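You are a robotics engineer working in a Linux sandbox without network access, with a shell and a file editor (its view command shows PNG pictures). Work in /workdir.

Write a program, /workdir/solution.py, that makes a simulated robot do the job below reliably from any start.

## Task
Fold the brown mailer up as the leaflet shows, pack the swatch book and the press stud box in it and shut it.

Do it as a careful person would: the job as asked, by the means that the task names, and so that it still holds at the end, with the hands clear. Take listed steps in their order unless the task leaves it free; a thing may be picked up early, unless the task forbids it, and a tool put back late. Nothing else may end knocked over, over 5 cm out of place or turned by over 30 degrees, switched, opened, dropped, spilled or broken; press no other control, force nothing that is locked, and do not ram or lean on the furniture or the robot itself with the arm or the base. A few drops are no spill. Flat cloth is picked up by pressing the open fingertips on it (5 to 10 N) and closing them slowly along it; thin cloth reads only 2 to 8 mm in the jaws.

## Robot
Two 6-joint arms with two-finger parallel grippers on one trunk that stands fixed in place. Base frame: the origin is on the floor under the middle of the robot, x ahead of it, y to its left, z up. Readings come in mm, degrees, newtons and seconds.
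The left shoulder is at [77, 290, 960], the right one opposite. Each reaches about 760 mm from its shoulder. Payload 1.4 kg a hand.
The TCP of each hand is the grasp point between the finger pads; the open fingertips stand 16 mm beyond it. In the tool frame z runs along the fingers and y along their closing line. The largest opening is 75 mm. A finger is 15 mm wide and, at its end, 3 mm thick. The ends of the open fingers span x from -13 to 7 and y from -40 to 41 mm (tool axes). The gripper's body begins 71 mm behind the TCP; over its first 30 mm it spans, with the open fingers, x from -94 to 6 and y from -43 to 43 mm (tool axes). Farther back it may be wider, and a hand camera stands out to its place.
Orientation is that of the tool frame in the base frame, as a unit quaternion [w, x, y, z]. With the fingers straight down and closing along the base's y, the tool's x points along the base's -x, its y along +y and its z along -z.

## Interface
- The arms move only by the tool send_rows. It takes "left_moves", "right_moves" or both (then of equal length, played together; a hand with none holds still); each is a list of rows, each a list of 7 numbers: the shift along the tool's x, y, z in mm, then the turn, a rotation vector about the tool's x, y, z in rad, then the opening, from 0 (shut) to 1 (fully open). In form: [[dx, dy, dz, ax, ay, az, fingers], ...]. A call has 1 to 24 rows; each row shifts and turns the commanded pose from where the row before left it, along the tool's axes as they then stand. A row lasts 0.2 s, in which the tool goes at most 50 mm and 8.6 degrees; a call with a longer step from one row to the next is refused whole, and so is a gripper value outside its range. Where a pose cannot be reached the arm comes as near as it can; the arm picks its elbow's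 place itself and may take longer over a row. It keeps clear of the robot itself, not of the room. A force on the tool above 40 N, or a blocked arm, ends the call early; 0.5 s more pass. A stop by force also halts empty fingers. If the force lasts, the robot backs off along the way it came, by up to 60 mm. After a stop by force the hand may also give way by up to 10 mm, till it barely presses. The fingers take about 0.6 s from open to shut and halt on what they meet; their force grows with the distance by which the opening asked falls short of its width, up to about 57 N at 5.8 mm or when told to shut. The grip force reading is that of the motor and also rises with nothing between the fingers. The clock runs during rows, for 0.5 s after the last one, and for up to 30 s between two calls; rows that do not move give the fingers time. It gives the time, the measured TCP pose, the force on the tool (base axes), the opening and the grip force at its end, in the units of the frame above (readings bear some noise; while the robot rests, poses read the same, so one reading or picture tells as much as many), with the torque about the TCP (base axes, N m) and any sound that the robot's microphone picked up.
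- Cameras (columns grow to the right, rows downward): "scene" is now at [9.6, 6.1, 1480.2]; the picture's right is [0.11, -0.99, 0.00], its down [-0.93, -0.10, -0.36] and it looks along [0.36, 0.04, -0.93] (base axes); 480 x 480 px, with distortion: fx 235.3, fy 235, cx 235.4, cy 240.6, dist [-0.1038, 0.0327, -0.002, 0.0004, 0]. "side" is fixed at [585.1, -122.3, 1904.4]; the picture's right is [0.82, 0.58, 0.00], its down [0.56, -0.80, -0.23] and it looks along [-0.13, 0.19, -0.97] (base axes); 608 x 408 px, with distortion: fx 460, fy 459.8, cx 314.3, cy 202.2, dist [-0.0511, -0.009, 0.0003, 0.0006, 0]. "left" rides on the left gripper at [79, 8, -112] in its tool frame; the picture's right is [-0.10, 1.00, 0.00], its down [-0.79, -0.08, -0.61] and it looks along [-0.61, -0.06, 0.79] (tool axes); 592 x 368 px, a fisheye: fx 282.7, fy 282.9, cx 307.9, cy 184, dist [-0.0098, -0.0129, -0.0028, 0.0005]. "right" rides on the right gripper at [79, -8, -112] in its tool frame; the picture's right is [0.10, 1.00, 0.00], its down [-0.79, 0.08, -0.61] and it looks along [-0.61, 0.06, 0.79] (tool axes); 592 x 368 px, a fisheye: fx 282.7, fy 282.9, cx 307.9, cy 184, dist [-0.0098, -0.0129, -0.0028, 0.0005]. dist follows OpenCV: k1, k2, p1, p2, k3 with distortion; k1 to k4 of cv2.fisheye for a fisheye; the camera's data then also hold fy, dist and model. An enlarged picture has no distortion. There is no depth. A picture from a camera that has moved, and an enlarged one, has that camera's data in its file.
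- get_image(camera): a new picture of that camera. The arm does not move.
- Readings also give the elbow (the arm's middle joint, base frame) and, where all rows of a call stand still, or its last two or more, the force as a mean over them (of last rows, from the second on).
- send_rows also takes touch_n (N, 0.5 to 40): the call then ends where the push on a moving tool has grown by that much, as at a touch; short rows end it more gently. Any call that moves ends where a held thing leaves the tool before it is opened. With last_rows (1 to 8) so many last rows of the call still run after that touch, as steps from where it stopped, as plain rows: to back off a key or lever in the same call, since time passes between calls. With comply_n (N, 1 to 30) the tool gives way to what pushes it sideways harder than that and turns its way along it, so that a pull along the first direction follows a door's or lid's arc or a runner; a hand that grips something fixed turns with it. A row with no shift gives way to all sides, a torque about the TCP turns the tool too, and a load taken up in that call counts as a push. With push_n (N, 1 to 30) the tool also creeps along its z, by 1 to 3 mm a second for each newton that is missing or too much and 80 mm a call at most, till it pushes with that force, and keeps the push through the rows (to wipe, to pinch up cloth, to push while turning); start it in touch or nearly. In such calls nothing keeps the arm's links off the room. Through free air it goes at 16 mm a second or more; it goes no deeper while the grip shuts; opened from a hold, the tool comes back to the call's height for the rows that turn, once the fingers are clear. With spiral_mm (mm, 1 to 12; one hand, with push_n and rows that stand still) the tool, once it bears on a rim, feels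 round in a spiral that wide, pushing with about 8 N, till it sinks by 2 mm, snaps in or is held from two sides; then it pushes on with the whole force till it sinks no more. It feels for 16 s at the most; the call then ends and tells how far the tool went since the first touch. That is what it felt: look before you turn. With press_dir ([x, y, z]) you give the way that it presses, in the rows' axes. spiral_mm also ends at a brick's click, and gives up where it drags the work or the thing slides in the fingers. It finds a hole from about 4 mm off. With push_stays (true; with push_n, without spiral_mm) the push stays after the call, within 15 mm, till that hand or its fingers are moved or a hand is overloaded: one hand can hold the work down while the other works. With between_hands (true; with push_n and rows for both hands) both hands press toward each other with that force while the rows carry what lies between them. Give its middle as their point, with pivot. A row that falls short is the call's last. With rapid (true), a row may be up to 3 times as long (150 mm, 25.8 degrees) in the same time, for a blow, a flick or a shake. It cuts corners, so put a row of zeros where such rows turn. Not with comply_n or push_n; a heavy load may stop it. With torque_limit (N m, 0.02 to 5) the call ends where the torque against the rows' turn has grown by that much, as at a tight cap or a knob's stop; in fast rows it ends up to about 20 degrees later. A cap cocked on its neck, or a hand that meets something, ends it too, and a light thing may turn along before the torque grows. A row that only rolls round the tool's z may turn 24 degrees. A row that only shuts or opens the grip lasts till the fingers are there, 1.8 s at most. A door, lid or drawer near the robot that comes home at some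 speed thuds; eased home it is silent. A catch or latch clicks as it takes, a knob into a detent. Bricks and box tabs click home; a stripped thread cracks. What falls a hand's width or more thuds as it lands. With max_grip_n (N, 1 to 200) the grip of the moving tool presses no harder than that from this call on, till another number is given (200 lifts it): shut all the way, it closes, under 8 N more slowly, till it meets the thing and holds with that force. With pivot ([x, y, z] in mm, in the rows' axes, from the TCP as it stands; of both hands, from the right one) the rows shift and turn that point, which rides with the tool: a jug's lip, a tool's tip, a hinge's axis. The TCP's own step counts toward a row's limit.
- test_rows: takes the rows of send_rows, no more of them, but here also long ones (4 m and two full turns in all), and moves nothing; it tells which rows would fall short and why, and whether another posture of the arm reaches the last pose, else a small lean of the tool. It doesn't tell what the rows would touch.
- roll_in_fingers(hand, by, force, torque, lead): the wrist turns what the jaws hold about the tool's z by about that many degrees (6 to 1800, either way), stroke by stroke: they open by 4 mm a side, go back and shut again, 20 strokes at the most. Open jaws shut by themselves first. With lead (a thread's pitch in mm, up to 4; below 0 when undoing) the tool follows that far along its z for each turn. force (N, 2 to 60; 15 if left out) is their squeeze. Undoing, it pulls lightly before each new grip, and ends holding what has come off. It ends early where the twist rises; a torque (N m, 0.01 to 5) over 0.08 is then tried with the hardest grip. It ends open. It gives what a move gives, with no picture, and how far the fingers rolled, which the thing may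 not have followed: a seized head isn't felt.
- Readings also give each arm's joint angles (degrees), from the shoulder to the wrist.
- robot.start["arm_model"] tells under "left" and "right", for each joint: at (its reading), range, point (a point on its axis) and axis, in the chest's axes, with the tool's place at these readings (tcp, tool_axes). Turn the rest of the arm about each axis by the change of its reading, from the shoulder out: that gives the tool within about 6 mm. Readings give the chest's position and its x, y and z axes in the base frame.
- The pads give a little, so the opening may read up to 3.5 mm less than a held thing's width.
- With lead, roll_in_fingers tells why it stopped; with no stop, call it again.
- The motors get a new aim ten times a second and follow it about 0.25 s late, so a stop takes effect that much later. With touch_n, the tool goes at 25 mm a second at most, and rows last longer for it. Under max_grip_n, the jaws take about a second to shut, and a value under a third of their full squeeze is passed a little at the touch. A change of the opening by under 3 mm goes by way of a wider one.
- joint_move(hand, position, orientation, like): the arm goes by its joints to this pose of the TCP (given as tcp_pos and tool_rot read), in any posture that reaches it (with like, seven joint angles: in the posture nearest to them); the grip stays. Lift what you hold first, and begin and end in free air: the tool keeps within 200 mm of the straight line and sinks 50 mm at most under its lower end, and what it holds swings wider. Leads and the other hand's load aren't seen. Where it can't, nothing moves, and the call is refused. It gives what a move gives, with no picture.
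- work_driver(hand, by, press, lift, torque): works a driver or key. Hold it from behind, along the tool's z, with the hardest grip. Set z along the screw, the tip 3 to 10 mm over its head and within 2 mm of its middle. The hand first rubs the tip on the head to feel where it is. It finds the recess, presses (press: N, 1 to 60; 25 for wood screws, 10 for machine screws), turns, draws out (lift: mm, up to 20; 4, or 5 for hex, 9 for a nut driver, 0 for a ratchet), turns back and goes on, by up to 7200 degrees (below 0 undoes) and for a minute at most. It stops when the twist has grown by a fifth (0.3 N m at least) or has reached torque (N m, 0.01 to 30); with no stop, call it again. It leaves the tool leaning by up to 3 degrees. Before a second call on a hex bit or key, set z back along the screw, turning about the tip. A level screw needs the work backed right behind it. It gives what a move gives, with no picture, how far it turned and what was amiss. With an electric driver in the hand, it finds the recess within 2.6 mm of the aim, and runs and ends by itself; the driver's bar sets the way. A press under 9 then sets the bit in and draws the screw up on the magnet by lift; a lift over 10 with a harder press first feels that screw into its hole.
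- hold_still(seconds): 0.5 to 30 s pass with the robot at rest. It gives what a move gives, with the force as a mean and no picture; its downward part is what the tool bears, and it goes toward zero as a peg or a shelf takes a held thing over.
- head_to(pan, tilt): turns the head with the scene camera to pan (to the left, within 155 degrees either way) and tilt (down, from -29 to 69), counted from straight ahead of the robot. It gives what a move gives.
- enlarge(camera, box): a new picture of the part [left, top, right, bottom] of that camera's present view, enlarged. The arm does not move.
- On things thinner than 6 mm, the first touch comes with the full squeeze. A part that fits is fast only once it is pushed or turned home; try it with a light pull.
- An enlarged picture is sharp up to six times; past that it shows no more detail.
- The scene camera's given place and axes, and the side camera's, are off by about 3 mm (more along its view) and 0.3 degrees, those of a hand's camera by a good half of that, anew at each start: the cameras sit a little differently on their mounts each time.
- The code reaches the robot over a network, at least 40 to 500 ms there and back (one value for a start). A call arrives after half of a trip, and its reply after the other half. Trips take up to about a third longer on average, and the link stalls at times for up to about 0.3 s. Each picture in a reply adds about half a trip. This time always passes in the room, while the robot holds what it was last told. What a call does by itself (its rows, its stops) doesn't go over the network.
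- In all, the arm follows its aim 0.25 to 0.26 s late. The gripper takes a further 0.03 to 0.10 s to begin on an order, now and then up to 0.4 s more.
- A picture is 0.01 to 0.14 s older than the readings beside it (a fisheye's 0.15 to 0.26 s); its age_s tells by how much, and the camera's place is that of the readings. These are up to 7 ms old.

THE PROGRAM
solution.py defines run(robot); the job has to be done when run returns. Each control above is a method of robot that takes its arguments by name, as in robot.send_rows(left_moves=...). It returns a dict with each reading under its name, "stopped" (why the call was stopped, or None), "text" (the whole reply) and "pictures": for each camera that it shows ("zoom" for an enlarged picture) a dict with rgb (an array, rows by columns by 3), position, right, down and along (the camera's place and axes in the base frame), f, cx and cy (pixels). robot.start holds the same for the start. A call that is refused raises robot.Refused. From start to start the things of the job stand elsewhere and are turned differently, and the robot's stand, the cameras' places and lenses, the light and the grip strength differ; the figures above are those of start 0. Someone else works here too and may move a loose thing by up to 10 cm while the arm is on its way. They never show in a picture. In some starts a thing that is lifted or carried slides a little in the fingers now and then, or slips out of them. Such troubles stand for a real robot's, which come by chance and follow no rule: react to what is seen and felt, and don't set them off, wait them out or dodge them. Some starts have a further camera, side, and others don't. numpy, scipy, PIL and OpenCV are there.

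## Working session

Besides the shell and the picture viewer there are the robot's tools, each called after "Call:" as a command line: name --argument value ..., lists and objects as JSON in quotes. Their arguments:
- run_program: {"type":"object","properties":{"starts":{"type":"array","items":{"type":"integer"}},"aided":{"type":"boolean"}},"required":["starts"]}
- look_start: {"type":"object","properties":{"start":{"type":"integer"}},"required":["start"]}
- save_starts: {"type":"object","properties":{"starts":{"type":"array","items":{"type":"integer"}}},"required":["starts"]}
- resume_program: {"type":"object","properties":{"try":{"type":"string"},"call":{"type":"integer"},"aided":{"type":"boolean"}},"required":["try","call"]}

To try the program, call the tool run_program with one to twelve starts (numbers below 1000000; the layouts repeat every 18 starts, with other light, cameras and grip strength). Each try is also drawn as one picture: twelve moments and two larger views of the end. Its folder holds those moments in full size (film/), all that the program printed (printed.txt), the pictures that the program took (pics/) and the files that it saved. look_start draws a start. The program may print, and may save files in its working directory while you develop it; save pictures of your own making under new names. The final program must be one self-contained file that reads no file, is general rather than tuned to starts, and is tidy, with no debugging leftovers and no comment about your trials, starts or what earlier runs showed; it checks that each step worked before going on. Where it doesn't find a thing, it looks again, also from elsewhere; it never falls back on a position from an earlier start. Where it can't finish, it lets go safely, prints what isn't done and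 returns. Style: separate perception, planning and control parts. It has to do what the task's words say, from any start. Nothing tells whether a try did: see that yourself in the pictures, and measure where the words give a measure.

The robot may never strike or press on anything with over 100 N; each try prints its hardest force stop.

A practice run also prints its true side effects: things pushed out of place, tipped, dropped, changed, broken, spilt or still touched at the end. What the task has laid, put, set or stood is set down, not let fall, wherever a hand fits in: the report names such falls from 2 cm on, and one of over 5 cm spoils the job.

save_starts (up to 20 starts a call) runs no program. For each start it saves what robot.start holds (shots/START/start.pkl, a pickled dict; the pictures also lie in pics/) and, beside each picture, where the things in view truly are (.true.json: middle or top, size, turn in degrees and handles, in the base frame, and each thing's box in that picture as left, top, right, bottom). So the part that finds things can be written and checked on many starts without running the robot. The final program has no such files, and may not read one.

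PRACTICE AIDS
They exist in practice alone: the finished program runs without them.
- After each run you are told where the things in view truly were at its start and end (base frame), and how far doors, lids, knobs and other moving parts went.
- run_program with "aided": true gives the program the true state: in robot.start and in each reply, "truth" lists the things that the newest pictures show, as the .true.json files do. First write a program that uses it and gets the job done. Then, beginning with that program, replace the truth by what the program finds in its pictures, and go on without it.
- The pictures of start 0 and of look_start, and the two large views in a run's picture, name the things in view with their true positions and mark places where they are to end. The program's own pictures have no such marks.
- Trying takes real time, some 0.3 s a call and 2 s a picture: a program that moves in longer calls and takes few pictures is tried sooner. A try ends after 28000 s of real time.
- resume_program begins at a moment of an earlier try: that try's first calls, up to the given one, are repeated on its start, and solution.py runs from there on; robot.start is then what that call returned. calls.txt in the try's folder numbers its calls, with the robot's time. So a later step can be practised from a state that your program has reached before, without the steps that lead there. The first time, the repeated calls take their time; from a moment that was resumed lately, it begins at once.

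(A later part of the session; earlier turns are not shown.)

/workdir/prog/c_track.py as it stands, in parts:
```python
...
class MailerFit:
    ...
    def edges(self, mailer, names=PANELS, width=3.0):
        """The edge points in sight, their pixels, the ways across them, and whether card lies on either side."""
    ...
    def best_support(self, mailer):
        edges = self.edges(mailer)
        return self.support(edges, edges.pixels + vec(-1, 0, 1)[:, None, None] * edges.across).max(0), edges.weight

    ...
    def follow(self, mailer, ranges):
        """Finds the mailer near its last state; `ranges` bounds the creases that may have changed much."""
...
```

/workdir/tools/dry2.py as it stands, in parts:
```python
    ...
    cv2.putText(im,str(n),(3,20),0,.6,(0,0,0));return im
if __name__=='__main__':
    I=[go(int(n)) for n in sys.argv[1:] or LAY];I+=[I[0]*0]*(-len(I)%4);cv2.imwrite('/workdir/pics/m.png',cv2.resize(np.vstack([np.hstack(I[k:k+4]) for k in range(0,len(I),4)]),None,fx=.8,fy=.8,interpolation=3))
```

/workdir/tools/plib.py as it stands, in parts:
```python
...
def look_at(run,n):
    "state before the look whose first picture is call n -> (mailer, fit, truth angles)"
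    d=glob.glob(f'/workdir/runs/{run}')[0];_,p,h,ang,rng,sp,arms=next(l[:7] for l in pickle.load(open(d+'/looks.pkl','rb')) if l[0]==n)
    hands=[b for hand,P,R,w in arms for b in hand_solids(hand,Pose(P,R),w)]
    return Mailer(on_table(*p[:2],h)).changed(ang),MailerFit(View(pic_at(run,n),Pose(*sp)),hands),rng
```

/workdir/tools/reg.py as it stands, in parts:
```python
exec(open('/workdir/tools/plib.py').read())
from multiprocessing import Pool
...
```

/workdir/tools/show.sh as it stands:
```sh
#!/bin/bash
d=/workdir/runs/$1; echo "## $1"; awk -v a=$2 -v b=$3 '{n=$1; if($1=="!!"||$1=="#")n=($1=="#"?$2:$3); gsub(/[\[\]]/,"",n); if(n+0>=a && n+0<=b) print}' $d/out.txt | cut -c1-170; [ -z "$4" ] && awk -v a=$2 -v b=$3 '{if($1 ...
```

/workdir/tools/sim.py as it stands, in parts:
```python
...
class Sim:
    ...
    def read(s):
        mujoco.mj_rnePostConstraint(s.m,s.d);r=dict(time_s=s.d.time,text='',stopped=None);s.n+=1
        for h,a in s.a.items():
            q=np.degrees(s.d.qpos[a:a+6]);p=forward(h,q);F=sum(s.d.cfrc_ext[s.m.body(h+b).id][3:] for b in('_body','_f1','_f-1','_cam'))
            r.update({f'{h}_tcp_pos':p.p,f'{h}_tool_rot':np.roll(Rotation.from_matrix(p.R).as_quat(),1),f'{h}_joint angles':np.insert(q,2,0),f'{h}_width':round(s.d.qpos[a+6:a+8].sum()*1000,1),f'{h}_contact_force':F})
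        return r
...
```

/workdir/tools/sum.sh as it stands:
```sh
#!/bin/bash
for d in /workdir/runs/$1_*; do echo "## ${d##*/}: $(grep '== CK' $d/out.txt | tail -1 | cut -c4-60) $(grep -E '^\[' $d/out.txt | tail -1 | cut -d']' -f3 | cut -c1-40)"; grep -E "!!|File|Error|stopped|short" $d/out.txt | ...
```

Call:
run_program --starts '[77,79,82,85,86,88,72,73,75,89]' --aided true

```text
start 77: the program ran to its end; ended at 410 s after 212 calls; force stops 0; side effects: none; picture: runs/063_start77/film.png
truly, at the start (base frame, mm): brown mailer middle [456.0, 117.0, 741.0], turned -97.0 degrees; swatch book middle [532.0, 516.0, 748.0], turned 62.0 degrees; brown mailer inside top [460.0, 117.0, 743.0], turned -97.0 degrees; press stud box middle [630.0, -116.0, 749.0], turned 72.0 degrees; brown mailer left front ear middle [383.0, 253.0, 741.0], turned to -0.0 degrees (shut 90.0, open 0.0); brown mailer front wall middle [367.0, 128.0, 741.0], turned to -0.0 degrees (shut 90.0, open 0.0); brown mailer left outer wall middle [471.0, 251.0, 741.0], turned to -0.0 degrees (shut 90.0, open 0.0); brown mailer left wall top middle [475.0, 284.0, 741.0], turned to 0.0 degrees (shut 90.0, open 0.0); brown mailer left inner wall middle [479.0, 317.0, 741.0], turned to 0.0 degrees (shut 90.0, open 0.0); brown mailer right front ear middle [354.0, 2.0, 741.0], turned to -0.0 degrees (shut 90.0, open 0.0); brown mailer left back ear middle [558.0, 233.0, 741.0], turned to 0.0 degrees (shut 90.0, open 0.0); brown mailer back wall middle [545.0, 107.0, 741.0], turned to -0.0 degrees (shut 90.0, open 0.0); brown mailer right outer wall middle [441.0, -16.0, 741.0], turned to -0.0 degrees (shut 90.0, open 0.0); brown mailer right wall top middle [437.0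, -49.0, 741.0], turned to 0.0 degrees (shut 90.0, open 0.0); brown mailer right back ear middle [529.0, -18.0, 741.0], turned to 0.0 degrees (shut 90.0, open 0.0); brown mailer right inner wall middle [433.0, -82.0, 741.0], turned to 0.0 degrees (shut 90.0, open 0.0)
truly, at the end (base frame, mm): brown mailer middle [416.0, -2.0, 741.0], turned -89.0 degrees; swatch book middle [521.0, 496.0, 748.0], turned -60.0 degrees; brown mailer inside top [420.0, -2.0, 743.0], turned -89.0 degrees; press stud box middle [428.0, 421.0, 749.0], turned -180.0 degrees; brown mailer left inner wall middle [412.0, 199.0, 742.0], turned to -0.0 degrees (shut 90.0, open 0.0); brown mailer right inner wall middle [419.0, -203.0, 742.0], turned to -0.0 degrees (shut 90.0, open 0.0); brown mailer right front ear middle [334.0, -129.0, 758.0], turned to -2.7 degrees (shut 90.0, open 0.0); brown mailer left front ear middle [331.0, 123.0, 759.0], turned to 0.0 degrees (shut 90.0, open 0.0); brown mailer left wall top middle [413.0, 166.0, 742.0], turned to -0.0 degrees (shut 90.0, open 0.0); brown mailer right wall top middle [418.0, -170.0, 742.0], turned to 0.1 degrees (shut 90.0, open 0.0); brown mailer left outer wall middle [414.0, 132.0, 742.0], turned to 0.1 degrees (shut 90.0, open 0.0); brown mailer right outer wall middle [418.0, -136.0, 742.0], turned to 0.2 degrees (shut 90.0, open 0.0)
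truly, parts that move: brown mailer left front ear turns from 90 (shut) to 0 (open) degrees: -0 at the start, -0 to -0 on the way, 0 at the end; brown mailer front wall turns from 90 (shut) to 0 (open) degrees: -0 at the start, -0.3 to 92.8 on the way, 36.5 at the end; brown mailer left outer wall turns from 90 (shut) to 0 (open) degrees: -0 at the start, -0 to 0.2 on the way, 0.1 at the end; brown mailer left wall top turns from 90 (shut) to 0 (open) degrees: 0 at the start, 0 to 0 on the way, -0 at the end; brown mailer left inner wall turns from 90 (shut) to 0 (open) degrees: 0 at the start, 0 to 0 on the way, -0 at the end; brown mailer right front ear turns from 90 (shut) to 0 (open) degrees: -0 at the start, -12.5 to 38 on the way, -2.7 at the end; brown mailer left back ear turns from 90 (shut) to 0 (open) degrees: 0 at the start, 0 to 0.1 on the way, 0 at the end; brown mailer back wall turns from 90 (shut) to 0 (open) degrees: -0 at the start, -0 to -0 on the way, 0 at the end

start 79: the program ran to its end; ended at 960 s after 457 calls; force stops 0; side effects: none; picture: runs/063_start79/film.png
truly, at the start (base frame, mm): brown mailer middle [479.0, -136.0, 741.0], turned -58.0 degrees; swatch book middle [429.0, 239.0, 748.0], turned 146.0 degrees; brown mailer inside top [482.0, -134.0, 743.0], turned -58.0 degrees; press stud box middle [459.0, -430.0, 749.0], turned -15.0 degrees; mailer leaflet middle [661.0, 326.0, 873.0], turned -85.0 degrees; brown mailer right front ear middle [472.0, -290.0, 741.0], turned to -0.0 degrees (shut 90.0, open 0.0); brown mailer left inner wall middle [371.0, 34.0, 741.0], turned to 0.0 degrees (shut 90.0, open 0.0)
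truly, at the end (base frame, mm): brown mailer middle [405.0, -59.0, 741.0], turned -91.0 degrees; swatch book middle [410.0, -58.0, 751.0], turned 89.0 degrees; brown mailer inside top [409.0, -59.0, 743.0], turned -91.0 degrees; press stud box middle [404.0, -57.0, 769.0], turned -92.0 degrees; brown mailer right front ear middle [367.0, -158.0, 773.0], turned to 89.5 degrees (shut 90.0, open 0.0); brown mailer right wall top middle [403.0, -159.0, 803.0], turned to 89.4 degrees (shut 90.0, open 0.0); brown mailer right outer wall middle [403.0, -163.0, 772.0], turned to 89.5 degrees (shut 90.0, open 0.0); brown mailer right inner wall middle [403.0, -155.0, 773.0], turned to 89.9 degrees (shut 90.0, open 0.0); brown mailer right lid wing middle [405.0, -148.0, 778.0], turned to 97.5 degrees (shut 90.0, open 0.0); brown mailer right back ear middle [436.0, -160.0, 771.0], turned to 89.5 degrees (shut 90.0, open 0.0)
truly, parts that move: brown mailer right front ear turns from 90 (shut) to 0 (open) degrees: -0 at the start, -16.2 to 168.5 on the way, 89.5 at the end; brown mailer left inner wall turns from 90 (shut) to 0 (open) degrees: 0 at the start, 0 to 111.4 on the way, 88.3 at the end; brown mailer front wall turns from 90 (shut) to 0 (open) degrees: 0 at the start, 0 to 141.7 on the way, 84.4 at the end; brown mailer left lid wing turns from 90 (shut) to 0 (open) degrees: 0 at the start, -5.4 to 164.9 on the way, 98.3 at the end; brown mailer left back ear turns from 90 (shut) to 0 (open) degrees: 0 at the start, -3.9 to 141.5 on the way, 89.5 at the end; brown mailer left wall top turns from 90 (shut) to 0 (open) degrees: 0 at the start, -0.8 to 96.9 on the way, 90.9 at the end; brown mailer left outer wall turns from 90 (shut) to 0 (open) degrees: -0 at the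 start, -0 to 90.4 on the way, 89.5 at the end; brown mailer back wall turns from 90 (shut) to 0 (open) degrees: -0 at the start, -0 to 89.4 on the way, 89.4 at the end

start 82: the program ran to its end; ended at 1162 s after 498 calls; force stops 0; side effects: none; picture: runs/063_start82/film.png
truly, at the start (base frame, mm): brown mailer middle [390.0, -3.0, 741.0], turned 59.0 degrees; swatch book middle [303.0, 356.0, 748.0], turned 80.0 degrees; brown mailer inside top [387.0, -1.0, 743.0], turned 59.0 degrees; press stud box middle [443.0, -240.0, 749.0], turned 157.0 degrees; brown mailer right back ear middle [379.0, 150.0, 741.0], turned to 0.0 degrees (shut 90.0, open 0.0); brown mailer right lid wing middle [295.0, 187.0, 741.0], turned to 0.0 degrees (shut 90.0, open 0.0); brown mailer right outer wall middle [459.0, 112.0, 741.0], turned to -0.0 degrees (shut 90.0, open 0.0); brown mailer right wall top middle [476.0, 141.0, 741.0], turned to 0.0 degrees (shut 90.0, open 0.0); brown mailer right inner wall middle [493.0, 170.0, 741.0], turned to 0.0 degrees (shut 90.0, open 0.0); brown mailer back wall middle [313.0, 43.0, 741.0], turned to -0.0 degrees (shut 90.0, open 0.0); brown mailer lid middle [238.0, 88.0, 741.0], turned to -0.0 degrees (shut 90.0, open 0.0); brown mailer tuck flap middle [165.0, 131.0, 741.0], turned to -0.0 degrees (shut 90.0, open 0.0); brown mailer right front ear middle [530.0, 60.0, 741.0], turned to -0.0 degrees (shut 90.0, open 0.0); brown mailer left lid wing middle [178.0, -10.0, 741.0], turned to 0.0 degrees (shut 90.0, open 0.0); brown mailer front wall middle [467.0, -49.0, 741.0], turned to 0.0 degrees (shut 90.0, open 0.0); brown mailer left back ear middle [250.0, -66.0, 741.0], turned to 0.0 degrees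 (shut 90.0, open 0.0)
truly, at the end (base frame, mm): brown mailer middle [392.0, -4.0, 741.0], turned -88.0 degrees; swatch book middle [395.0, -4.0, 751.0], turned 92.0 degrees; brown mailer inside top [396.0, -4.0, 743.0], turned -88.0 degrees; press stud box middle [397.0, -4.0, 769.0], turned -88.0 degrees; brown mailer right front ear middle [361.0, -106.0, 773.0], turned to 89.5 degrees (shut 90.0, open 0.0); brown mailer right wall top middle [396.0, -105.0, 802.0], turned to 92.8 degrees (shut 90.0, open 0.0); brown mailer left wall top middle [388.0, 96.0, 802.0], turned to 93.3 degrees (shut 90.0, open 0.0); brown mailer left front ear middle [353.0, 94.0, 773.0], turned to 89.5 degrees (shut 90.0, open 0.0); brown mailer right outer wall middle [397.0, -108.0, 772.0], turned to 89.5 degrees (shut 90.0, open 0.0); brown mailer right inner wall middle [396.0, -101.0, 772.0], turned to 86.6 degrees (shut 90.0, open 0.0); brown mailer left outer wall middle [388.0, 99.0, 772.0], turned to 89.5 degrees (shut 90.0, open 0.0); brown mailer right lid wing middle [398.0, -92.0, 778.0], turned to 100.1 degrees (shut 90.0, open 0.0); brown mailer left inner wall middle [389.0, 92.0, 772.0], turned to 86.0 degrees (shut 90.0, open 0.0)
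truly, parts that move: brown mailer right back ear turns from 90 (shut) to 0 (open) degrees: 0 at the start, -0.5 to 157.7 on the way, 89.5 at the end; brown mailer right lid wing turns from 90 (shut) to 0 (open) degrees: 0 at the start, -6.3 to 167.4 on the way, 100.1 at the end; brown mailer right outer wall turns from 90 (shut) to 0 (open) degrees: -0 at the start, -1.6 to 90.4 on the way, 89.5 at the end; brown mailer right wall top turns from 90 (shut) to 0 (open) degrees: 0 at the start, -0.1 to 96.5 on the way, 92.8 at the end; brown mailer right inner wall turns from 90 (shut) to 0 (open) degrees: 0 at the start, -0.1 to 110.7 on the way, 86.6 at the end; brown mailer back wall turns from 90 (shut) to 0 (open) degrees: -0 at the start, -0.1 to 89.6 on the way, 89.6 at the end; brown mailer lid turns from 90 (shut) to 0 (open) degrees: -0 at the start, -3 to 92.8 on the way, 92.7 at the end; brown mailer tuck flap turns from 90 (shut) to 0 (open) degrees: -0 at the start, -2.6 to 109.5 on the way, 86.6 at the end

start 85: the program ran to its end; ended at 943 s after 462 calls; force stops 0; side effects: none; picture: runs/063_start85/film.png
truly, at the start (base frame, mm): brown mailer middle [373.0, 2.0, 741.0], turned -81.0 degrees; swatch book middle [355.0, 390.0, 748.0], turned 65.0 degrees; brown mailer inside top [377.0, 2.0, 743.0], turned -81.0 degrees; press stud box middle [308.0, -296.0, 749.0], turned 6.0 degrees; brown mailer right front ear middle [305.0, -136.0, 741.0], turned to -0.0 degrees (shut 90.0, open 0.0); brown mailer left front ear middle [267.0, 113.0, 741.0], turned to -0.0 degrees (shut 90.0, open 0.0); brown mailer left outer wall middle [353.0, 134.0, 741.0], turned to -0.0 degrees (shut 90.0, open 0.0); brown mailer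 left wall top middle [347.0, 168.0, 741.0], turned to 0.0 degrees (shut 90.0, open 0.0); brown mailer right outer wall middle [394.0, -131.0, 741.0], turned to -0.0 degrees (shut 90.0, open 0.0); brown mailer left inner wall middle [342.0, 200.0, 741.0], turned to 0.0 degrees (shut 90.0, open 0.0); brown mailer right wall top middle [399.0, -164.0, 741.0], turned to 0.0 degrees (shut 90.0, open 0.0); brown mailer front wall middle [285.0, -12.0, 741.0], turned to 0.0 degrees (shut 90.0, open 0.0); brown mailer right inner wall middle [404.0, -197.0, 741.0], turned to 0.0 degrees (shut 90.0, open 0.0); brown mailer left back ear middle [441.0, 140.0, 741.0], turned to 0.0 degrees (shut 90.0, open 0.0); brown mailer right back ear middle [480.0, -109.0, 741.0], turned to 0.0 degrees (shut 90.0, open 0.0); brown mailer back wall middle [462.0, 15.0, 741.0], turned to -0.0 degrees (shut 90.0, open 0.0)
truly, at the end (base frame, mm): brown mailer middle [398.0, 16.0, 741.0], turned -85.0 degrees; swatch book middle [406.0, 14.0, 751.0], turned -84.0 degrees; brown mailer inside top [402.0, 16.0, 743.0], turned -85.0 degrees; press stud box middle [400.0, 19.0, 769.0], turned 95.0 degrees; brown mailer left wall top middle [390.0, 115.0, 802.0], turned to 93.2 degrees (shut 90.0, open 0.0); brown mailer left front ear middle [354.0, 113.0, 773.0], turned to 89.5 degrees (shut 90.0, open 0.0); brown mailer left outer wall middle [389.0, 119.0, 772.0], turned to 89.6 degrees (shut 90.0, open 0.0); brown mailer left inner wall middle [390.0, 112.0, 772.0], turned to 86.1 degrees (shut 90.0, open 0.0); brown mailer left lid wing middle [391.0, 104.0, 778.0], turned to 98.9 degrees (shut 90.0, open 0.0); mailer leaflet middle [621.0, 462.0, 873.0], turned -94.0 degrees; brown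 mailer right front ear middle [370.0, -87.0, 773.0], turned to 89.5 degrees (shut 90.0, open 0.0); brown mailer left back ear middle [422.0, 118.0, 770.0], turned to 89.5 degrees (shut 90.0, open 0.0); brown mailer right wall top middle [405.0, -84.0, 802.0], turned to 93.0 degrees (shut 90.0, open 0.0)
truly, parts that move: brown mailer right front ear turns from 90 (shut) to 0 (open) degrees: -0 at the start, -14.5 to 168.3 on the way, 89.5 at the end; brown mailer left front ear turns from 90 (shut) to 0 (open) degrees: -0 at the start, -12.9 to 145.3 on the way, 89.5 at the end; brown mailer left outer wall turns from 90 (shut) to 0 (open) degrees: -0 at the start, -0 to 90.4 on the way, 89.6 at the end; brown mailer left wall top turns from 90 (shut) to 0 (open) degrees: 0 at the start, -0.9 to 98.8 on the way, 93.2 at the end; brown mailer right outer wall turns from 90 (shut) to 0 (open) degrees: -0 at the start, -1.7 to 90.4 on the way, 89.6 at the end; brown mailer left inner wall turns from 90 (shut) to 0 (open) degrees: 0 at the start, 0 to 108.4 on the way, 86.1 at the end; brown mailer right wall top turns from 90 (shut) to 0 (open) degrees: 0 at the start, 0 to 99 on the way, 93 at the end; brown mailer front wall turns from 90 (shut) to 0 (open) degrees: 0 at the start, 0 to 141 on the way, 85.4 at the end

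start 86: the program ran to its end; ended at 1112 s after 526 calls; force stops 0; side effects: none; picture: runs/063_start86/film.png
truly, at the start (base frame, mm): brown mailer middle [449.0, 0.0, 741.0], turned -120.0 degrees; swatch book middle [392.0, 325.0, 748.0], turned -17.0 degrees; brown mailer inside top [452.0, -2.0, 743.0], turned -120.0 degrees; press stud box middle [594.0, -284.0, 749.0], turned 61.0 degrees; brown mailer front wall middle [372.0, 44.0, 741.0], turned to 0.0 degrees (shut 90.0, open 0.0); brown mailer left front ear middle [436.0, 153.0, 741.0], turned to -0.0 degrees (shut 90.0, open 0.0); brown mailer right front ear middle [309.0, -65.0, 741.0], turned to -0.0 degrees (shut 90.0, open 0.0); brown mailer left outer wall middle [516.0, 116.0, 741.0], turned to -0.0 degrees (shut 90.0, open 0.0); brown mailer left wall top middle [533.0, 145.0, 741.0], turned to 0.0 degrees (shut 90.0, open 0.0); brown mailer left inner wall middle [550.0, 174.0, 741.0], turned to 0.0 degrees (shut 90.0, open 0.0); brown mailer right outer wall middle [382.0, -116.0, 741.0], turned to -0.0 degrees (shut 90.0, open 0.0); brown mailer right inner wall middle [348.0, -174.0, 741.0], turned to 0.0 degrees (shut 90.0, open 0.0); brown mailer right wall top middle [365.0, -146.0, 741.0], turned to 0.0 degrees (shut 90.0, open 0.0); brown mailer back wall middle [527.0, -45.0, 741.0], turned to -0.0 degrees (shut 90.0, open 0.0); brown mailer left back ear middle [588.0, 65.0, 741.0], turned to 0.0 degrees (shut 90.0, open 0.0); brown mailer right back ear middle [462.0, -154.0, 741.0], turned to 0.0 degrees (shut 90.0, open 0.0)
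truly, at the end (base frame, mm): brown mailer middle [399.0, 0.0, 741.0], turned -94.0 degrees; swatch book middle [401.0, -1.0, 751.0], turned 87.0 degrees; brown mailer inside top [403.0, -1.0, 743.0], turned -94.0 degrees; press stud box middle [403.0, 0.0, 769.0], turned 87.0 degrees; brown mailer right wall top middle [392.0, -101.0, 802.0], turned to 92.7 degrees (shut 90.0, open 0.0); brown mailer right front ear middle [357.0, -98.0, 773.0], turned to 89.5 degrees (shut 90.0, open 0.0); brown mailer left front ear middle [369.0, 102.0, 773.0], turned to 89.5 degrees (shut 90.0, open 0.0); brown mailer left wall top middle [405.0, 100.0, 802.0], turned to 92.7 degrees (shut 90.0, open 0.0); brown mailer right outer wall middle [392.0, -104.0, 772.0], turned to 89.5 degrees (shut 90.0, open 0.0); brown mailer left outer wall middle [405.0, 103.0, 772.0], turned to 89.5 degrees (shut 90.0, open 0.0); brown mailer right inner wall middle [393.0, -97.0, 772.0], turned to 86.7 degrees (shut 90.0, open 0.0); brown mailer right lid wing middle [396.0, -89.0, 778.0], turned to 98.5 degrees (shut 90.0, open 0.0); brown mailer left inner wall middle [405.0, 96.0, 772.0], turned to 86.7 degrees (shut 90.0, open 0.0)
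truly, parts that move: brown mailer front wall turns from 90 (shut) to 0 (open) degrees: 0 at the start, 0 to 140.5 on the way, 84.9 at the end; brown mailer left front ear turns from 90 (shut) to 0 (open) degrees: -0 at the start, -11.7 to 143.4 on the way, 89.5 at the end; brown mailer right front ear turns from 90 (shut) to 0 (open) degrees: -0 at the start, -13.3 to 166 on the way, 89.5 at the end; brown mailer left outer wall turns from 90 (shut) to 0 (open) degrees: -0 at the start, -0 to 90.4 on the way, 89.5 at the end; brown mailer left wall top turns from 90 (shut) to 0 (open) degrees: 0 at the start, -0.8 to 94 on the way, 92.7 at the end; brown mailer left inner wall turns from 90 (shut) to 0 (open) degrees: 0 at the start, 0 to 111 on the way, 86.7 at the end; brown mailer right outer wall turns from 90 (shut) to 0 (open) degrees: -0 at the start, -1.4 to 90.4 on the way, 89.5 at the end; brown mailer right inner wall turns from 90 (shut) to 0 (open) degrees: 0 at the start, 0 to 111.8 on the way, 86.7 at the end

start 88: the program ran to its end; ended at 1072 s after 553 calls; force stops 0; side effects: none; picture: runs/063_start88/film.png
truly, at the start (base frame, mm): brown mailer middle [442.0, -33.0, 741.0], turned -18.0 degrees; swatch book middle [366.0, 463.0, 748.0], turned -75.0 degrees; brown mailer inside top [444.0, -29.0, 743.0], turned -18.0 degrees; press stud box middle [308.0, -236.0, 749.0], turned 83.0 degrees; brown mailer left front ear middle [295.0, -78.0, 741.0], turned to -0.0 degrees (shut 90.0, open 0.0); brown mailer front wall middle [415.0, -118.0, 741.0], turned to 0.0 degrees (shut 90.0, open 0.0); brown mailer left outer wall middle [315.0, 8.0, 741.0], turned to -0.0 degrees (shut 90.0, open 0.0); brown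 mailer left wall top middle [282.0, 18.0, 741.0], turned to 0.0 degrees (shut 90.0, open 0.0); brown mailer left inner wall middle [251.0, 28.0, 741.0], turned to 0.0 degrees (shut 90.0, open 0.0); brown mailer left back ear middle [349.0, 89.0, 741.0], turned to 0.0 degrees (shut 90.0, open 0.0); brown mailer right front ear middle [535.0, -156.0, 741.0], turned to -0.0 degrees (shut 90.0, open 0.0); brown mailer back wall middle [470.0, 52.0, 741.0], turned to -0.0 degrees (shut 90.0, open 0.0); brown mailer right outer wall middle [570.0, -74.0, 741.0], turned to -0.0 degrees (shut 90.0, open 0.0); mailer leaflet middle [640.0, 462.0, 873.0], turned -86.0 degrees; brown mailer right wall top middle [602.0, -84.0, 741.0], turned to 0.0 degrees (shut 90.0, open 0.0); brown mailer left lid wing middle [388.0, 172.0, 741.0], turned to 0.0 degrees (shut 90.0, open 0.0)
truly, at the end (base frame, mm): brown mailer middle [397.0, -6.0, 741.0], turned -88.0 degrees; swatch book middle [402.0, -8.0, 751.0], turned 92.0 degrees; brown mailer inside top [401.0, -6.0, 743.0], turned -88.0 degrees; press stud box middle [403.0, -6.0, 769.0], turned 93.0 degrees; brown mailer left wall top middle [394.0, 94.0, 803.0], turned to 89.2 degrees (shut 90.0, open 0.0); brown mailer left front ear middle [359.0, 93.0, 773.0], turned to 89.5 degrees (shut 90.0, open 0.0); brown mailer right front ear middle [365.0, -107.0, 773.0], turned to 89.5 degrees (shut 90.0, open 0.0); brown mailer right wall top middle [400.0, -106.0, 803.0], turned to 88.9 degrees (shut 90.0, open 0.0); brown mailer left outer wall middle [394.0, 98.0, 772.0], turned to 89.5 degrees (shut 90.0, open 0.0); brown mailer right outer wall middle [400.0, -109.0, 772.0], turned to 89.5 degrees (shut 90.0, open 0.0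); brown mailer left inner wall middle [394.0, 91.0, 773.0], turned to 90.1 degrees (shut 90.0, open 0.0); brown mailer right inner wall middle [400.0, -102.0, 773.0], turned to 90.4 degrees (shut 90.0, open 0.0); brown mailer left lid wing middle [395.0, 83.0, 778.0], turned to 98.0 degrees (shut 90.0, open 0.0); brown mailer right lid wing middle [400.0, -95.0, 778.0], turned to 97.5 degrees (shut 90.0, open 0.0)
truly, parts that move: brown mailer left front ear turns from 90 (shut) to 0 (open) degrees: -0 at the start, -12.1 to 145.3 on the way, 89.5 at the end; brown mailer front wall turns from 90 (shut) to 0 (open) degrees: 0 at the start, 0 to 140.6 on the way, 85 at the end; brown mailer left outer wall turns from 90 (shut) to 0 (open) degrees: -0 at the start, -0 to 90.4 on the way, 89.5 at the end; brown mailer left wall top turns from 90 (shut) to 0 (open) degrees: 0 at the start, -0.7 to 95.6 on the way, 89.2 at the end; brown mailer left inner wall turns from 90 (shut) to 0 (open) degrees: 0 at the start, 0 to 112.4 on the way, 90.1 at the end; brown mailer left back ear turns from 90 (shut) to 0 (open) degrees: 0 at the start, -4.3 to 142.6 on the way, 89.5 at the end; brown mailer right front ear turns from 90 (shut) to 0 (open) degrees: -0 at the start, -13.7 to 167.5 on the way, 89.5 at the end; brown mailer back wall turns from 90 (shut) to 0 (open) degrees: -0 at the start, -0 to 91.3 on the way, 91.2 at the end

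start 72: the program ran to its end; ended at 946 s after 458 calls; force stops 0; side effects: none; picture: runs/063_start72/film.png
truly, at the start (base frame, mm): brown mailer middle [440.0, -5.0, 741.0], turned -108.0 degrees; swatch book middle [331.0, 342.0, 748.0], turned 61.0 degrees; brown mailer inside top [444.0, -6.0, 743.0], turned -108.0 degrees; press stud box middle [516.0, -269.0, 749.0], turned 105.0 degrees; brown mailer right front ear middle [318.0, -98.0, 741.0], turned to -0.0 degrees (shut 90.0, open 0.0); brown mailer right outer wall middle [400.0, -132.0, 741.0], turned to -0.0 degrees (shut 90.0, open 0.0); brown mailer right wall top middle [389.0, -165.0, 741.0], turned to 0.0 degrees (shut 90.0, open 0.0); brown mailer right inner wall middle [379.0, -196.0, 741.0], turned to 0.0 degrees (shut 90.0, open 0.0); brown mailer front wall middle [355.0, 22.0, 741.0], turned to 0.0 degrees (shut 90.0, open 0.0); brown mailer left front ear middle [395.0, 142.0, 741.0], turned to -0.0 degrees (shut 90.0, open 0.0); brown mailer right back ear middle [486.0, -152.0, 741.0], turned to 0.0 degrees (shut 90.0, open 0.0); brown mailer back wall middle [526.0, -32.0, 741.0], turned to -0.0 degrees (shut 90.0, open 0.0); brown mailer left outer wall middle [481.0, 123.0, 741.0], turned to -0.0 degrees (shut 90.0, open 0.0); brown mailer left wall top middle [492.0, 155.0, 741.0], turned to 0.0 degrees (shut 90.0, open 0.0); brown mailer left inner wall middle [502.0, 187.0, 741.0], turned to 0.0 degrees (shut 90.0, open 0.0); brown mailer right lid wing middle [575.0, -168.0, 741.0], turned to 0.0 degrees (shut 90.0, open 0.0)
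truly, at the end (base frame, mm): brown mailer middle [399.0, 0.0, 741.0], turned -91.0 degrees; swatch book middle [403.0, -3.0, 751.0], turned -91.0 degrees; brown mailer inside top [403.0, 0.0, 743.0], turned -91.0 degrees; press stud box middle [401.0, 1.0, 769.0], turned 90.0 degrees; brown mailer left front ear middle [367.0, 101.0, 773.0], turned to 89.5 degrees (shut 90.0, open 0.0); brown mailer right front ear middle [362.0, -99.0, 773.0], turned to 89.5 degrees (shut 90.0, open 0.0); brown mailer right wall top middle [397.0, -100.0, 802.0], turned to 93.1 degrees (shut 90.0, open 0.0); brown mailer left wall top middle [402.0, 100.0, 802.0], turned to 92.8 degrees (shut 90.0, open 0.0); brown mailer right outer wall middle [397.0, -103.0, 772.0], turned to 89.5 degrees (shut 90.0, open 0.0); brown mailer left outer wall middle [402.0, 104.0, 772.0], turned to 89.5 degrees (shut 90.0, open 0.0); brown mailer right inner wall middle [397.0, -96.0, 772.0], turned to 86.3 degrees (shut 90.0, open 0.0); brown mailer left inner wall middle [402.0, 96.0, 772.0], turned to 86.6 degrees (shut 90.0, open 0.0); brown mailer right lid wing middle [399.0, -89.0, 778.0], turned to 96.4 degrees (shut 90.0, open 0.0); brown mailer left lid wing middle [403.0, 90.0, 778.0], turned to 94.4 degrees (shut 90.0, open 0.0)
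truly, parts that move: brown mailer right front ear turns from 90 (shut) to 0 (open) degrees: -0 at the start, -12.2 to 167 on the way, 89.5 at the end; brown mailer right outer wall turns from 90 (shut) to 0 (open) degrees: -0 at the start, -1.6 to 90.4 on the way, 89.5 at the end; brown mailer right wall top turns from 90 (shut) to 0 (open) degrees: 0 at the start, 0 to 98.2 on the way, 93.1 at the end; brown mailer right inner wall turns from 90 (shut) to 0 (open) degrees: 0 at the start, 0 to 109.2 on the way, 86.3 at the end; brown mailer front wall turns from 90 (shut) to 0 (open) degrees: 0 at the start, 0 to 139.9 on the way, 85.7 at the end; brown mailer left front ear turns from 90 (shut) to 0 (open) degrees: -0 at the start, -10.6 to 143.3 on the way, 89.5 at the end; brown mailer right back ear turns from 90 (shut) to 0 (open) degrees: 0 at the start, -0.5 to 158.2 on the way, 89.5 at the end; brown mailer back wall turns from 90 (shut) to 0 (open) degrees: -0 at the start, -0 to 90 on the way, 90 at the end

start 73: the program ran to its end; ended at 944 s after 451 calls; force stops 0; side effects: none; picture: runs/063_start73/film.png
truly, at the start (base frame, mm): brown mailer middle [400.0, 24.0, 741.0], turned -99.0 degrees; swatch book middle [398.0, 350.0, 748.0], turned 32.0 degrees; brown mailer inside top [404.0, 23.0, 743.0], turned -99.0 degrees; press stud box middle [481.0, -319.0, 749.0], turned -173.0 degrees; brown mailer left front ear middle [332.0, 162.0, 741.0], turned to -0.0 degrees (shut 90.0, open 0.0); brown mailer right front ear middle [294.0, -87.0, 741.0], turned to -0.0 degrees (shut 90.0, open 0.0); brown mailer right wall top middle [375.0, -142.0, 741.0], turned to 0.0 degrees (shut 90.0, open 0.0); brown mailer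 right outer wall middle [380.0, -109.0, 741.0], turned to -0.0 degrees (shut 90.0, open 0.0); brown mailer right inner wall middle [370.0, -175.0, 741.0], turned to 0.0 degrees (shut 90.0, open 0.0); brown mailer front wall middle [312.0, 37.0, 741.0], turned to 0.0 degrees (shut 90.0, open 0.0); brown mailer left outer wall middle [421.0, 156.0, 741.0], turned to -0.0 degrees (shut 90.0, open 0.0); brown mailer left wall top middle [426.0, 190.0, 741.0], turned to 0.0 degrees (shut 90.0, open 0.0); brown mailer left inner wall middle [431.0, 223.0, 741.0], turned to 0.0 degrees (shut 90.0, open 0.0); brown mailer right back ear middle [468.0, -114.0, 741.0], turned to 0.0 degrees (shut 90.0, open 0.0); brown mailer left back ear middle [507.0, 135.0, 741.0], turned to 0.0 degrees (shut 90.0, open 0.0); brown mailer back wall middle [489.0, 10.0, 741.0], turned to -0.0 degrees (shut 90.0, open 0.0)
truly, at the end (base frame, mm): brown mailer middle [399.0, 2.0, 741.0], turned -91.0 degrees; swatch book middle [404.0, 2.0, 751.0], turned -91.0 degrees; brown mailer inside top [403.0, 2.0, 743.0], turned -91.0 degrees; press stud box middle [401.0, 3.0, 769.0], turned 90.0 degrees; brown mailer right wall top middle [397.0, -98.0, 802.0], turned to 93.2 degrees (shut 90.0, open 0.0); brown mailer right front ear middle [362.0, -97.0, 773.0], turned to 89.5 degrees (shut 90.0, open 0.0); brown mailer left front ear middle [366.0, 103.0, 773.0], turned to 89.5 degrees (shut 90.0, open 0.0); brown mailer left wall top middle [402.0, 103.0, 802.0], turned to 93.5 degrees (shut 90.0, open 0.0); brown mailer right outer wall middle [397.0, -101.0, 772.0], turned to 89.5 degrees (shut 90.0, open 0.0); brown mailer left outer wall middle [402.0, 106.0, 772.0], turned to 89.5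 degrees (shut 90.0, open 0.0); brown mailer right inner wall middle [397.0, -94.0, 772.0], turned to 86.2 degrees (shut 90.0, open 0.0); brown mailer right lid wing middle [401.0, -88.0, 778.0], turned to 94.8 degrees (shut 90.0, open 0.0); brown mailer left inner wall middle [402.0, 99.0, 772.0], turned to 85.8 degrees (shut 90.0, open 0.0)
truly, parts that move: brown mailer left front ear turns from 90 (shut) to 0 (open) degrees: -0 at the start, -12.2 to 143 on the way, 89.5 at the end; brown mailer right front ear turns from 90 (shut) to 0 (open) degrees: -0 at the start, -13.8 to 167.1 on the way, 89.5 at the end; brown mailer right wall top turns from 90 (shut) to 0 (open) degrees: 0 at the start, 0 to 98.6 on the way, 93.2 at the end; brown mailer right outer wall turns from 90 (shut) to 0 (open) degrees: -0 at the start, -1.1 to 90.4 on the way, 89.5 at the end; brown mailer right inner wall turns from 90 (shut) to 0 (open) degrees: 0 at the start, 0 to 110.6 on the way, 86.2 at the end; brown mailer front wall turns from 90 (shut) to 0 (open) degrees: 0 at the start, 0 to 140.7 on the way, 85 at the end; brown mailer left outer wall turns from 90 (shut) to 0 (open) degrees: -0 at the start, -0 to 90.4 on the way, 89.5 at the end; brown mailer left wall top turns from 90 (shut) to 0 (open) degrees: 0 at the start, -0.7 to 98.1 on the way, 93.5 at the end

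start 75: the program ran to its end; ended at 954 s after 457 calls; force stops 0; side effects: none; picture: runs/063_start75/film.png
truly, at the start (base frame, mm): brown mailer middle [408.0, -2.0, 741.0], turned -106.0 degrees; swatch book middle [296.0, 306.0, 748.0], turned -159.0 degrees; brown mailer inside top [412.0, -3.0, 743.0], turned -106.0 degrees; press stud box middle [456.0, -359.0, 749.0], turned -36.0 degrees; brown mailer right inner wall middle [354.0, -196.0, 741.0], turned to 0.0 degrees (shut 90.0, open 0.0); brown mailer right wall top middle [363.0, -164.0, 741.0], turned to 0.0 degrees (shut 90.0, open 0.0); brown mailer right outer wall middle [372.0, -131.0, 741.0], turned to -0.0 degrees (shut 90.0, open 0.0); brown mailer right front ear middle [289.0, -100.0, 741.0], turned to -0.0 degrees (shut 90.0, open 0.0); brown mailer right back ear middle [459.0, -147.0, 741.0], turned to 0.0 degrees (shut 90.0, open 0.0); brown mailer left front ear middle [357.0, 143.0, 741.0], turned to -0.0 degrees (shut 90.0, open 0.0); brown mailer front wall middle [322.0, 22.0, 741.0], turned to 0.0 degrees (shut 90.0, open 0.0); brown mailer left outer wall middle [444.0, 127.0, 741.0], turned to -0.0 degrees (shut 90.0, open 0.0); brown mailer left wall top middle [453.0, 160.0, 741.0], turned to 0.0 degrees (shut 90.0, open 0.0); brown mailer right lid wing middle [549.0, -160.0, 741.0], turned to 0.0 degrees (shut 90.0, open 0.0); brown mailer left inner wall middle [462.0, 192.0, 741.0], turned to 0.0 degrees (shut 90.0, open 0.0); brown mailer back wall middle [494.0, -26.0, 741.0], turned to -0.0 degrees (shut 90.0, open 0.0)
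truly, at the end (base frame, mm): brown mailer middle [393.0, -3.0, 741.0], turned -92.0 degrees; swatch book middle [398.0, -9.0, 751.0], turned 89.0 degrees; brown mailer inside top [397.0, -3.0, 743.0], turned -92.0 degrees; press stud box middle [392.0, -6.0, 769.0], turned -92.0 degrees; brown mailer right front ear middle [354.0, -102.0, 773.0], turned to 89.5 degrees (shut 90.0, open 0.0); brown mailer right wall top middle [390.0, -103.0, 803.0], turned to 89.7 degrees (shut 90.0, open 0.0); brown mailer left front ear middle [360.0, 98.0, 773.0], turned to 89.5 degrees (shut 90.0, open 0.0); brown mailer left wall top middle [396.0, 97.0, 803.0], turned to 89.3 degrees (shut 90.0, open 0.0); brown mailer right outer wall middle [390.0, -107.0, 772.0], turned to 89.5 degrees (shut 90.0, open 0.0); brown mailer right inner wall middle [390.0, -100.0, 773.0], turned to 89.7 degrees (shut 90.0, open 0.0); brown mailer right lid wing middle [392.0, -92.0, 778.0], turned to 97.8 degrees (shut 90.0, open 0.0); brown mailer left outer wall middle [396.0, 100.0, 772.0], turned to 89.5 degrees (shut 90.0, open 0.0); brown mailer left inner wall middle [396.0, 93.0, 773.0], turned to 90.1 degrees (shut 90.0, open 0.0)
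truly, parts that move: brown mailer right inner wall turns from 90 (shut) to 0 (open) degrees: 0 at the start, 0 to 110.4 on the way, 89.7 at the end; brown mailer right wall top turns from 90 (shut) to 0 (open) degrees: 0 at the start, 0 to 91.9 on the way, 89.7 at the end; brown mailer right outer wall turns from 90 (shut) to 0 (open) degrees: -0 at the start, -1.1 to 90.4 on the way, 89.5 at the end; brown mailer right front ear turns from 90 (shut) to 0 (open) degrees: -0 at the start, -12.8 to 164.3 on the way, 89.5 at the end; brown mailer right back ear turns from 90 (shut) to 0 (open) degrees: 0 at the start, -0.5 to 158 on the way, 89.5 at the end; brown mailer left front ear turns from 90 (shut) to 0 (open) degrees: -0 at the start, -11.2 to 141.9 on the way, 89.5 at the end; brown mailer front wall turns from 90 (shut) to 0 (open) degrees: 0 at the start, 0 to 140.2 on the way, 84.3 at the end; brown mailer left outer wall turns from 90 (shut) to 0 (open) degrees: -0 at the start, -0 to 90.4 on the way, 89.5 at the end

start 89: the program ran to its end; ended at 1063 s after 456 calls; force stops 0; side effects: none; picture: runs/063_start89/film.png
truly, at the start (base frame, mm): brown mailer middle [436.0, -67.0, 742.0], turned -41.0 degrees; swatch book middle [352.0, 316.0, 748.0], turned -63.0 degrees; brown mailer inside top [439.0, -64.0, 743.0], turned -41.0 degrees; press stud box middle [365.0, -264.0, 749.0], turned 26.0 degrees; brown mailer front wall middle [378.0, -134.0, 742.0], turned to -0.0 degrees (shut 90.0, open 0.0); brown mailer right front ear middle [474.0, -216.0, 742.0], turned to -0.0 degrees (shut 90.0, open 0.0); brown mailer left inner wall middle [284.0, 65.0, 742.0], turned to 0.0 degrees (shut 90.0, open 0.0);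 brown mailer left front ear middle [283.0, -51.0, 742.0], turned to -0.0 degrees (shut 90.0, open 0.0); brown mailer left wall top middle [309.0, 43.0, 742.0], turned to 0.0 degrees (shut 90.0, open 0.0); brown mailer left outer wall middle [335.0, 21.0, 742.0], turned to 0.0 degrees (shut 90.0, open 0.0); brown mailer left back ear middle [399.0, 82.0, 741.0], turned to 0.0 degrees (shut 90.0, open 0.0); brown mailer right outer wall middle [537.0, -155.0, 742.0], turned to 0.0 degrees (shut 90.0, open 0.0); brown mailer right wall top middle [563.0, -177.0, 742.0], turned to 0.0 degrees (shut 90.0, open 0.0); brown mailer back wall middle [495.0, 1.0, 741.0], turned to 0.0 degrees (shut 90.0, open 0.0); brown mailer right inner wall middle [588.0, -199.0, 742.0], turned to -0.0 degrees (shut 90.0, open 0.0); brown mailer left lid wing middle [466.0, 143.0, 742.0], turned to 0.0 degrees (shut 90.0, open 0.0)
truly, at the end (base frame, mm): brown mailer middle [402.0, -4.0, 741.0], turned -89.0 degrees; swatch book middle [405.0, -3.0, 751.0], turned -88.0 degrees; brown mailer inside top [406.0, -4.0, 743.0], turned -89.0 degrees; press stud box middle [401.0, -3.0, 769.0], turned 92.0 degrees; brown mailer right front ear middle [368.0, -105.0, 773.0], turned to 89.5 degrees (shut 90.0, open 0.0); brown mailer right wall top middle [404.0, -105.0, 803.0], turned to 89.9 degrees (shut 90.0, open 0.0); brown mailer left front ear middle [364.0, 95.0, 773.0], turned to 89.5 degrees (shut 90.0, open 0.0); brown mailer left wall top middle [399.0, 96.0, 802.0], turned to 91.1 degrees (shut 90.0, open 0.0); mailer leaflet middle [618.0, 412.0, 873.0], turned -90.0 degrees; brown mailer right outer wall middle [404.0, -108.0, 772.0], turned to 89.5 degrees (shut 90.0, open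 0.0); brown mailer left outer wall middle [399.0, 99.0, 772.0], turned to 89.5 degrees (shut 90.0, open 0.0); brown mailer right inner wall middle [404.0, -101.0, 773.0], turned to 89.5 degrees (shut 90.0, open 0.0); brown mailer left inner wall middle [399.0, 92.0, 772.0], turned to 88.2 degrees (shut 90.0, open 0.0); brown mailer right lid wing middle [404.0, -93.0, 778.0], turned to 98.1 degrees (shut 90.0, open 0.0)
truly, parts that move: brown mailer front wall turns from 90 (shut) to 0 (open) degrees: -0 at the start, -0 to 141.5 on the way, 84.9 at the end; brown mailer right front ear turns from 90 (shut) to 0 (open) degrees: -0 at the start, -15.8 to 167.2 on the way, 89.5 at the end; brown mailer left inner wall turns from 90 (shut) to 0 (open) degrees: 0 at the start, 0 to 111.7 on the way, 88.2 at the end; brown mailer left front ear turns from 90 (shut) to 0 (open) degrees: -0 at the start, -14 to 143.7 on the way, 89.5 at the end; brown mailer left wall top turns from 90 (shut) to 0 (open) degrees: 0 at the start, -0.8 to 97.7 on the way, 91.1 at the end; brown mailer left outer wall turns from 90 (shut) to 0 (open) degrees: 0 at the start, 0 to 90.4 on the way, 89.5 at the end; brown mailer left back ear turns from 90 (shut) to 0 (open) degrees: 0 at the start, -4.8 to 141.5 on the way, 89.5 at the end; brown mailer right outer wall turns from 90 (shut) to 0 (open) degrees: 0 at the start, -1.6 to 90.5 on the way, 89.5 at the end
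```

```bash
cd /workdir && tools/sum.sh 063
```

```text
## 063_start72: CK 10 shut the lid call 458 t 945.5  0.98 lid=92
## 063_start73: CK 10 shut the lid call 451 t 943.9  0.83 lid=89
## 063_start75: CK 10 shut the lid call 457 t 953.8  0.94 lid=93
## 063_start77: CK 1 slide the mailer to wh call 113 t 201.6  0.67 F=67(36)
!! FAIL 162 the right hand is empty
!! FAIL 182 the right hand is empty
!! FAIL 202 the right hand is empty
!! GAVE UP fold the front wall up the right hand is empty
## 063_start79: CK 10 shut the lid call 457 t 959.9  0.92 lid=93
## 063_start82: CK 10 shut the lid call 498 t 1161.1  0.94 lid=93
## 063_start85: CK 10 shut the lid call 462 t 943.0  0.85 lid=90
## 063_start86: CK 10 shut the lid call 526 t 1111.4  0.96 lid=93
!! FAIL 55 the left hand is empty
!! FAIL 265 the front and back walls do not stay upright
## 063_start88: CK 10 shut the lid call 553 t 1071.6  0.97 lid=94
!! FAIL 274 the tabs of the left wall are not in their slots
!! FAIL 404 the left hand is empty
## 063_start89: CK 10 shut the lid call 456 t 1062.2  0.99 lid=94
```

```bash
cd /workdir; tools/show.sh 063_start77 110 175 x; tools/show.sh 063_start77 138 163 | grep -v "^\[" ; tools/show.sh 063_start86 250 300 x; tools/show.sh 063_start88 236 345 x; tools/show.sh 063_start88 392 425 x; ls runs/063_start77/pk_1[34]*
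```

```text
## 063_start77
[112] 411,1,0 [-5.  3.  0.] 0.62
[114] 411,1,0 [-5.  3.  0.] 0.75 F=-0
[118] 411,1,0 [-5.  3.  0.] 0.70
[144] 411,0,0 [-5.  2.  0.] 0.71 F=69(48)
[159] 411,1,1 [-5.  3. -0.] 0.68 F=70(48)
!! FAIL 162 the right hand is empty
[173] 412,1,1 [-4.  3. -0.] 0.68 F=68
## 063_start77
!! FAIL 162 the right hand is empty
138 l brace_for_front 0 line tip [26. 25.  8.] err [ 1. -0.  1.] F [ -3.2   0.5 -16.9] w 0.0 45.2
139 r reach_front 0 line tip [-129.  -60.   78.] err [-1. -0. -2.] F [ 1.5  1.3 -0.6] w 0.0 44.9
140 r raise_front 0 line tip [-117.  -44.    2.] err [-0.  1. -0.] F [ 2.  -1.3 -1.4] w 0.0 44.4
141 r raise_front 1 line tip [-59. -45.  52.] err [-2. -0. -1.] F [4.4 0.5 0.3] w 0.0 45.1
    raise_front1 F=93 Rfe=7
143 r raise_front 2 line tip [-128.  -59.   81.] err [0. 1. 1.] F [0.4 0.1 1. ] w 0.0 45.2
145 r straighten_ear 0 line tip [ -87. -131.   87.] err [-0.  3.  3.] F [-1.5 -0.9  0.2] w 36.0 0.1
146 r straighten_ear 1 line tip [ -80. -134.   32.] err [-11.   0.  -5.] F [ 1.6  0.8 -0.8] w 36.0 0.9
147 r straighten_ear 2 line tip [ -69. -138.   42.] err [ 0. -4.  5.] F [ 2.4  1.3 -5.1] w 2.0 59.2
147 r straighten_ear 3 feel tip [ -69. -138.   42.] err [ 0. -4.  5.] F [ 2.4  1.3 -5.1] w 2.0 59.2
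148 r straighten_ear 4 line tip [ -74. -137.   41.] err [ 0. -4.  5.] F [ 1.9  1.5 -3.7] w 2.0 59.1
    straighten_ear4 F=77 Rfe=-12
150 r straighten_ear 5 line tip [ -75. -137.   40.] err [ 1. -3.  6.] F [ 1.4 -0.4 -3.1] w 2.0 59.1
151 r straighten_ear 6 line tip [ -75. -135.   34.] err [-3. -1. -2.] F [ 0.9  0.4 -0.1] w 30.0 0.4
152 r straighten_ear 7 line tip [-127.  -62.   77.] err [ 1. -2. -3.] F [-0.2  1.4 -0.2] w 0.0 45.2
    straighten_ear7 F=48 Rfe=2
154 r overbend_front 0 line tip [-103.  -46.   59.] err [ 2. -1. -2.] F [-1.   0.2 -0.2] w 0.0 44.7
155 r overbend_front 1 line tip [-15. -43.  22.] err [  9.   2. -14.] F [ 0.8  2.1 -0.4] w 0.0 45.2
156 r overbend_front 2 wait tip [-14. -43.  22.] err [ 10.   2. -14.] F [ 0.7  0.6 -0.1] w 0.0 45.2
    overbend_front2 F=48 Rfe=2
158 r overbend_front 3 line tip [-128.  -60.   81.] err [0. 0. 1.] F [1.1 0.1 0.6] w 0.0 45.2
160 r straighten_ear 0 line tip [ -85. -133.   86.] err [1. 1. 1.] F [-0.8 -1.   0.1] w 36.0 0.0
161 r straighten_ear 1 line tip [ -77. -133.   35.] err [-8.  1. -3.] F [-0.5  0.9 -0.8] w 36.0 0.2
162 r straighten_ear 2 line tip [ -70. -133.   35.] err [-2.  1. -2.] F [ 0.1 -0.1 -0.4] w 0.0 45.5
## 063_start86
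[250] 403,-0,-2 [1. 2. 0.] 0.96 F=73 B=73
[255] 403,-0,-2 [1. 2. 0.] 0.92 F=84 B=85
[257] 401,3,-1 [-1.  5.  1.] 0.76 F=66(87) B=88
[259] 403,-0,-2 [1. 2. 0.] 0.92 F=83 B=80
[264] 401,0,-1 [-1.  2. -0.] 0.84 F=66(86) B=87
!! FAIL 265 the front and back walls do not stay upright
[276] 403,-1,-2 [ 1.  1. -1.] 0.69 Lo=18(22)
[277] 403,-0,-2 [ 1.  2. -1.] 0.96 F=83 B=79
[282] 403,-0,-2 [2. 2. 0.] 0.96 F=85 B=88
[284] 403,0,-2 [2. 2. 0.] 0.95 F=86 B=89
  # 293 stopped in row 2 (left hand): the held thing left the tool; the commanded pose is now the measured one
## 063_start88
[274] 400,-4,3 [-0.  5.  0.] 0.88 Lo=47
!! FAIL 274 the tabs of the left wall are not in their slots
[286] 400,-4,3 [-0.  5.  0.] 0.72 Lo=47
[287] 400,-4,3 [-0.  5.  0.] 0.94 F=83 B=83
[292] 400,-3,3 [-0.  6.  0.] 0.94 F=89 B=86 Lbe=90(81)
  # 304 stopped in row 3 (left hand): the held thing left the tool; the commanded pose is now the measured one
  # 305 stopped in row 3 (left hand): the held thing left the tool; the commanded pose is now the measured one
  # 306 stopped in row 2 (left hand): the held thing left the tool; the commanded pose is now the measured one
  # 315 heard: click, click
[322] 401,-3,4 [-0.  5. -0.] 0.91 Lo=88
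[325] 400,-3,4 [-1.  5.  1.] 0.88 Ro=1
[329] 401,-3,3 [0. 5. 0.] 0.95 F=86 B=85 Rfe=76 Rbe=72
[340] 401,-3,3 [0. 5. 0.] 0.89 F=86 B=85 Rfe=92 Rbe=87
## 063_start88
[393] loc swatc [364. 467. 106.] [-2.  4.  1.]
[395] hand swatc [366. 471. 105.] [-0.  8.  0.]
  # 401 stopped in row 20 (left hand): the held thing left the tool; the commanded pose is now the measured one
!! FAIL 404 the left hand is empty
[417] 403,-2,3 [0. 5. 0.] 0.90
[418] holds False (array([-19., 358.,   8.]), -170.0, 0)
[420] loc swatc [361. 360.  10.] [-3.  5. -0.]
[422] hand swatc [363. 362.  10.] [-1.  7.  0.]
runs/063_start77/pk_131_raise_by_ear6.jpg
runs/063_start77/pk_142_raise_front1.jpg
runs/063_start77/pk_144_look.jpg
runs/063_start77/pk_149_straighten_ear4.jpg
```

```bash
cd /workdir && cat > tools/vw.py <<'E'
exec(open('/workdir/tools/plib.py').read())
def dots(fit,m,s=1):
    im=cv2.resize(np.uint8(np.clip(fit.view.rgb,0,255))[...,::-1],None,fx=s,fy=s);e=fit.edges(m);sc=fit.best_support(m)[0]
    for p,v in zip(e.pixels,sc): cv2.circle(im,(int(p[0]*s+.5),int(p[1]*s+.5)),1,(0,255,0) if v>.1 else (0,0,255),-1)
    return im
if __name__=='__main__':
    I=[]
    for a in sys.argv[1:]:
        run,n=a.split(':');m,fit,rng=look_at(run,int(n));m=fit.follow(m,rng or {})
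        I.append(np.vstack([dots(fit,m),cv2.cvtColor(np.uint8(255*fit.features[...,1]),8)]))
    cv2.imwrite('/workdir/pics/m.png',np.hstack(I))
E
python3 tools/vw.py 063_start77:144 063_start86:257
```

```text
(no output)
```

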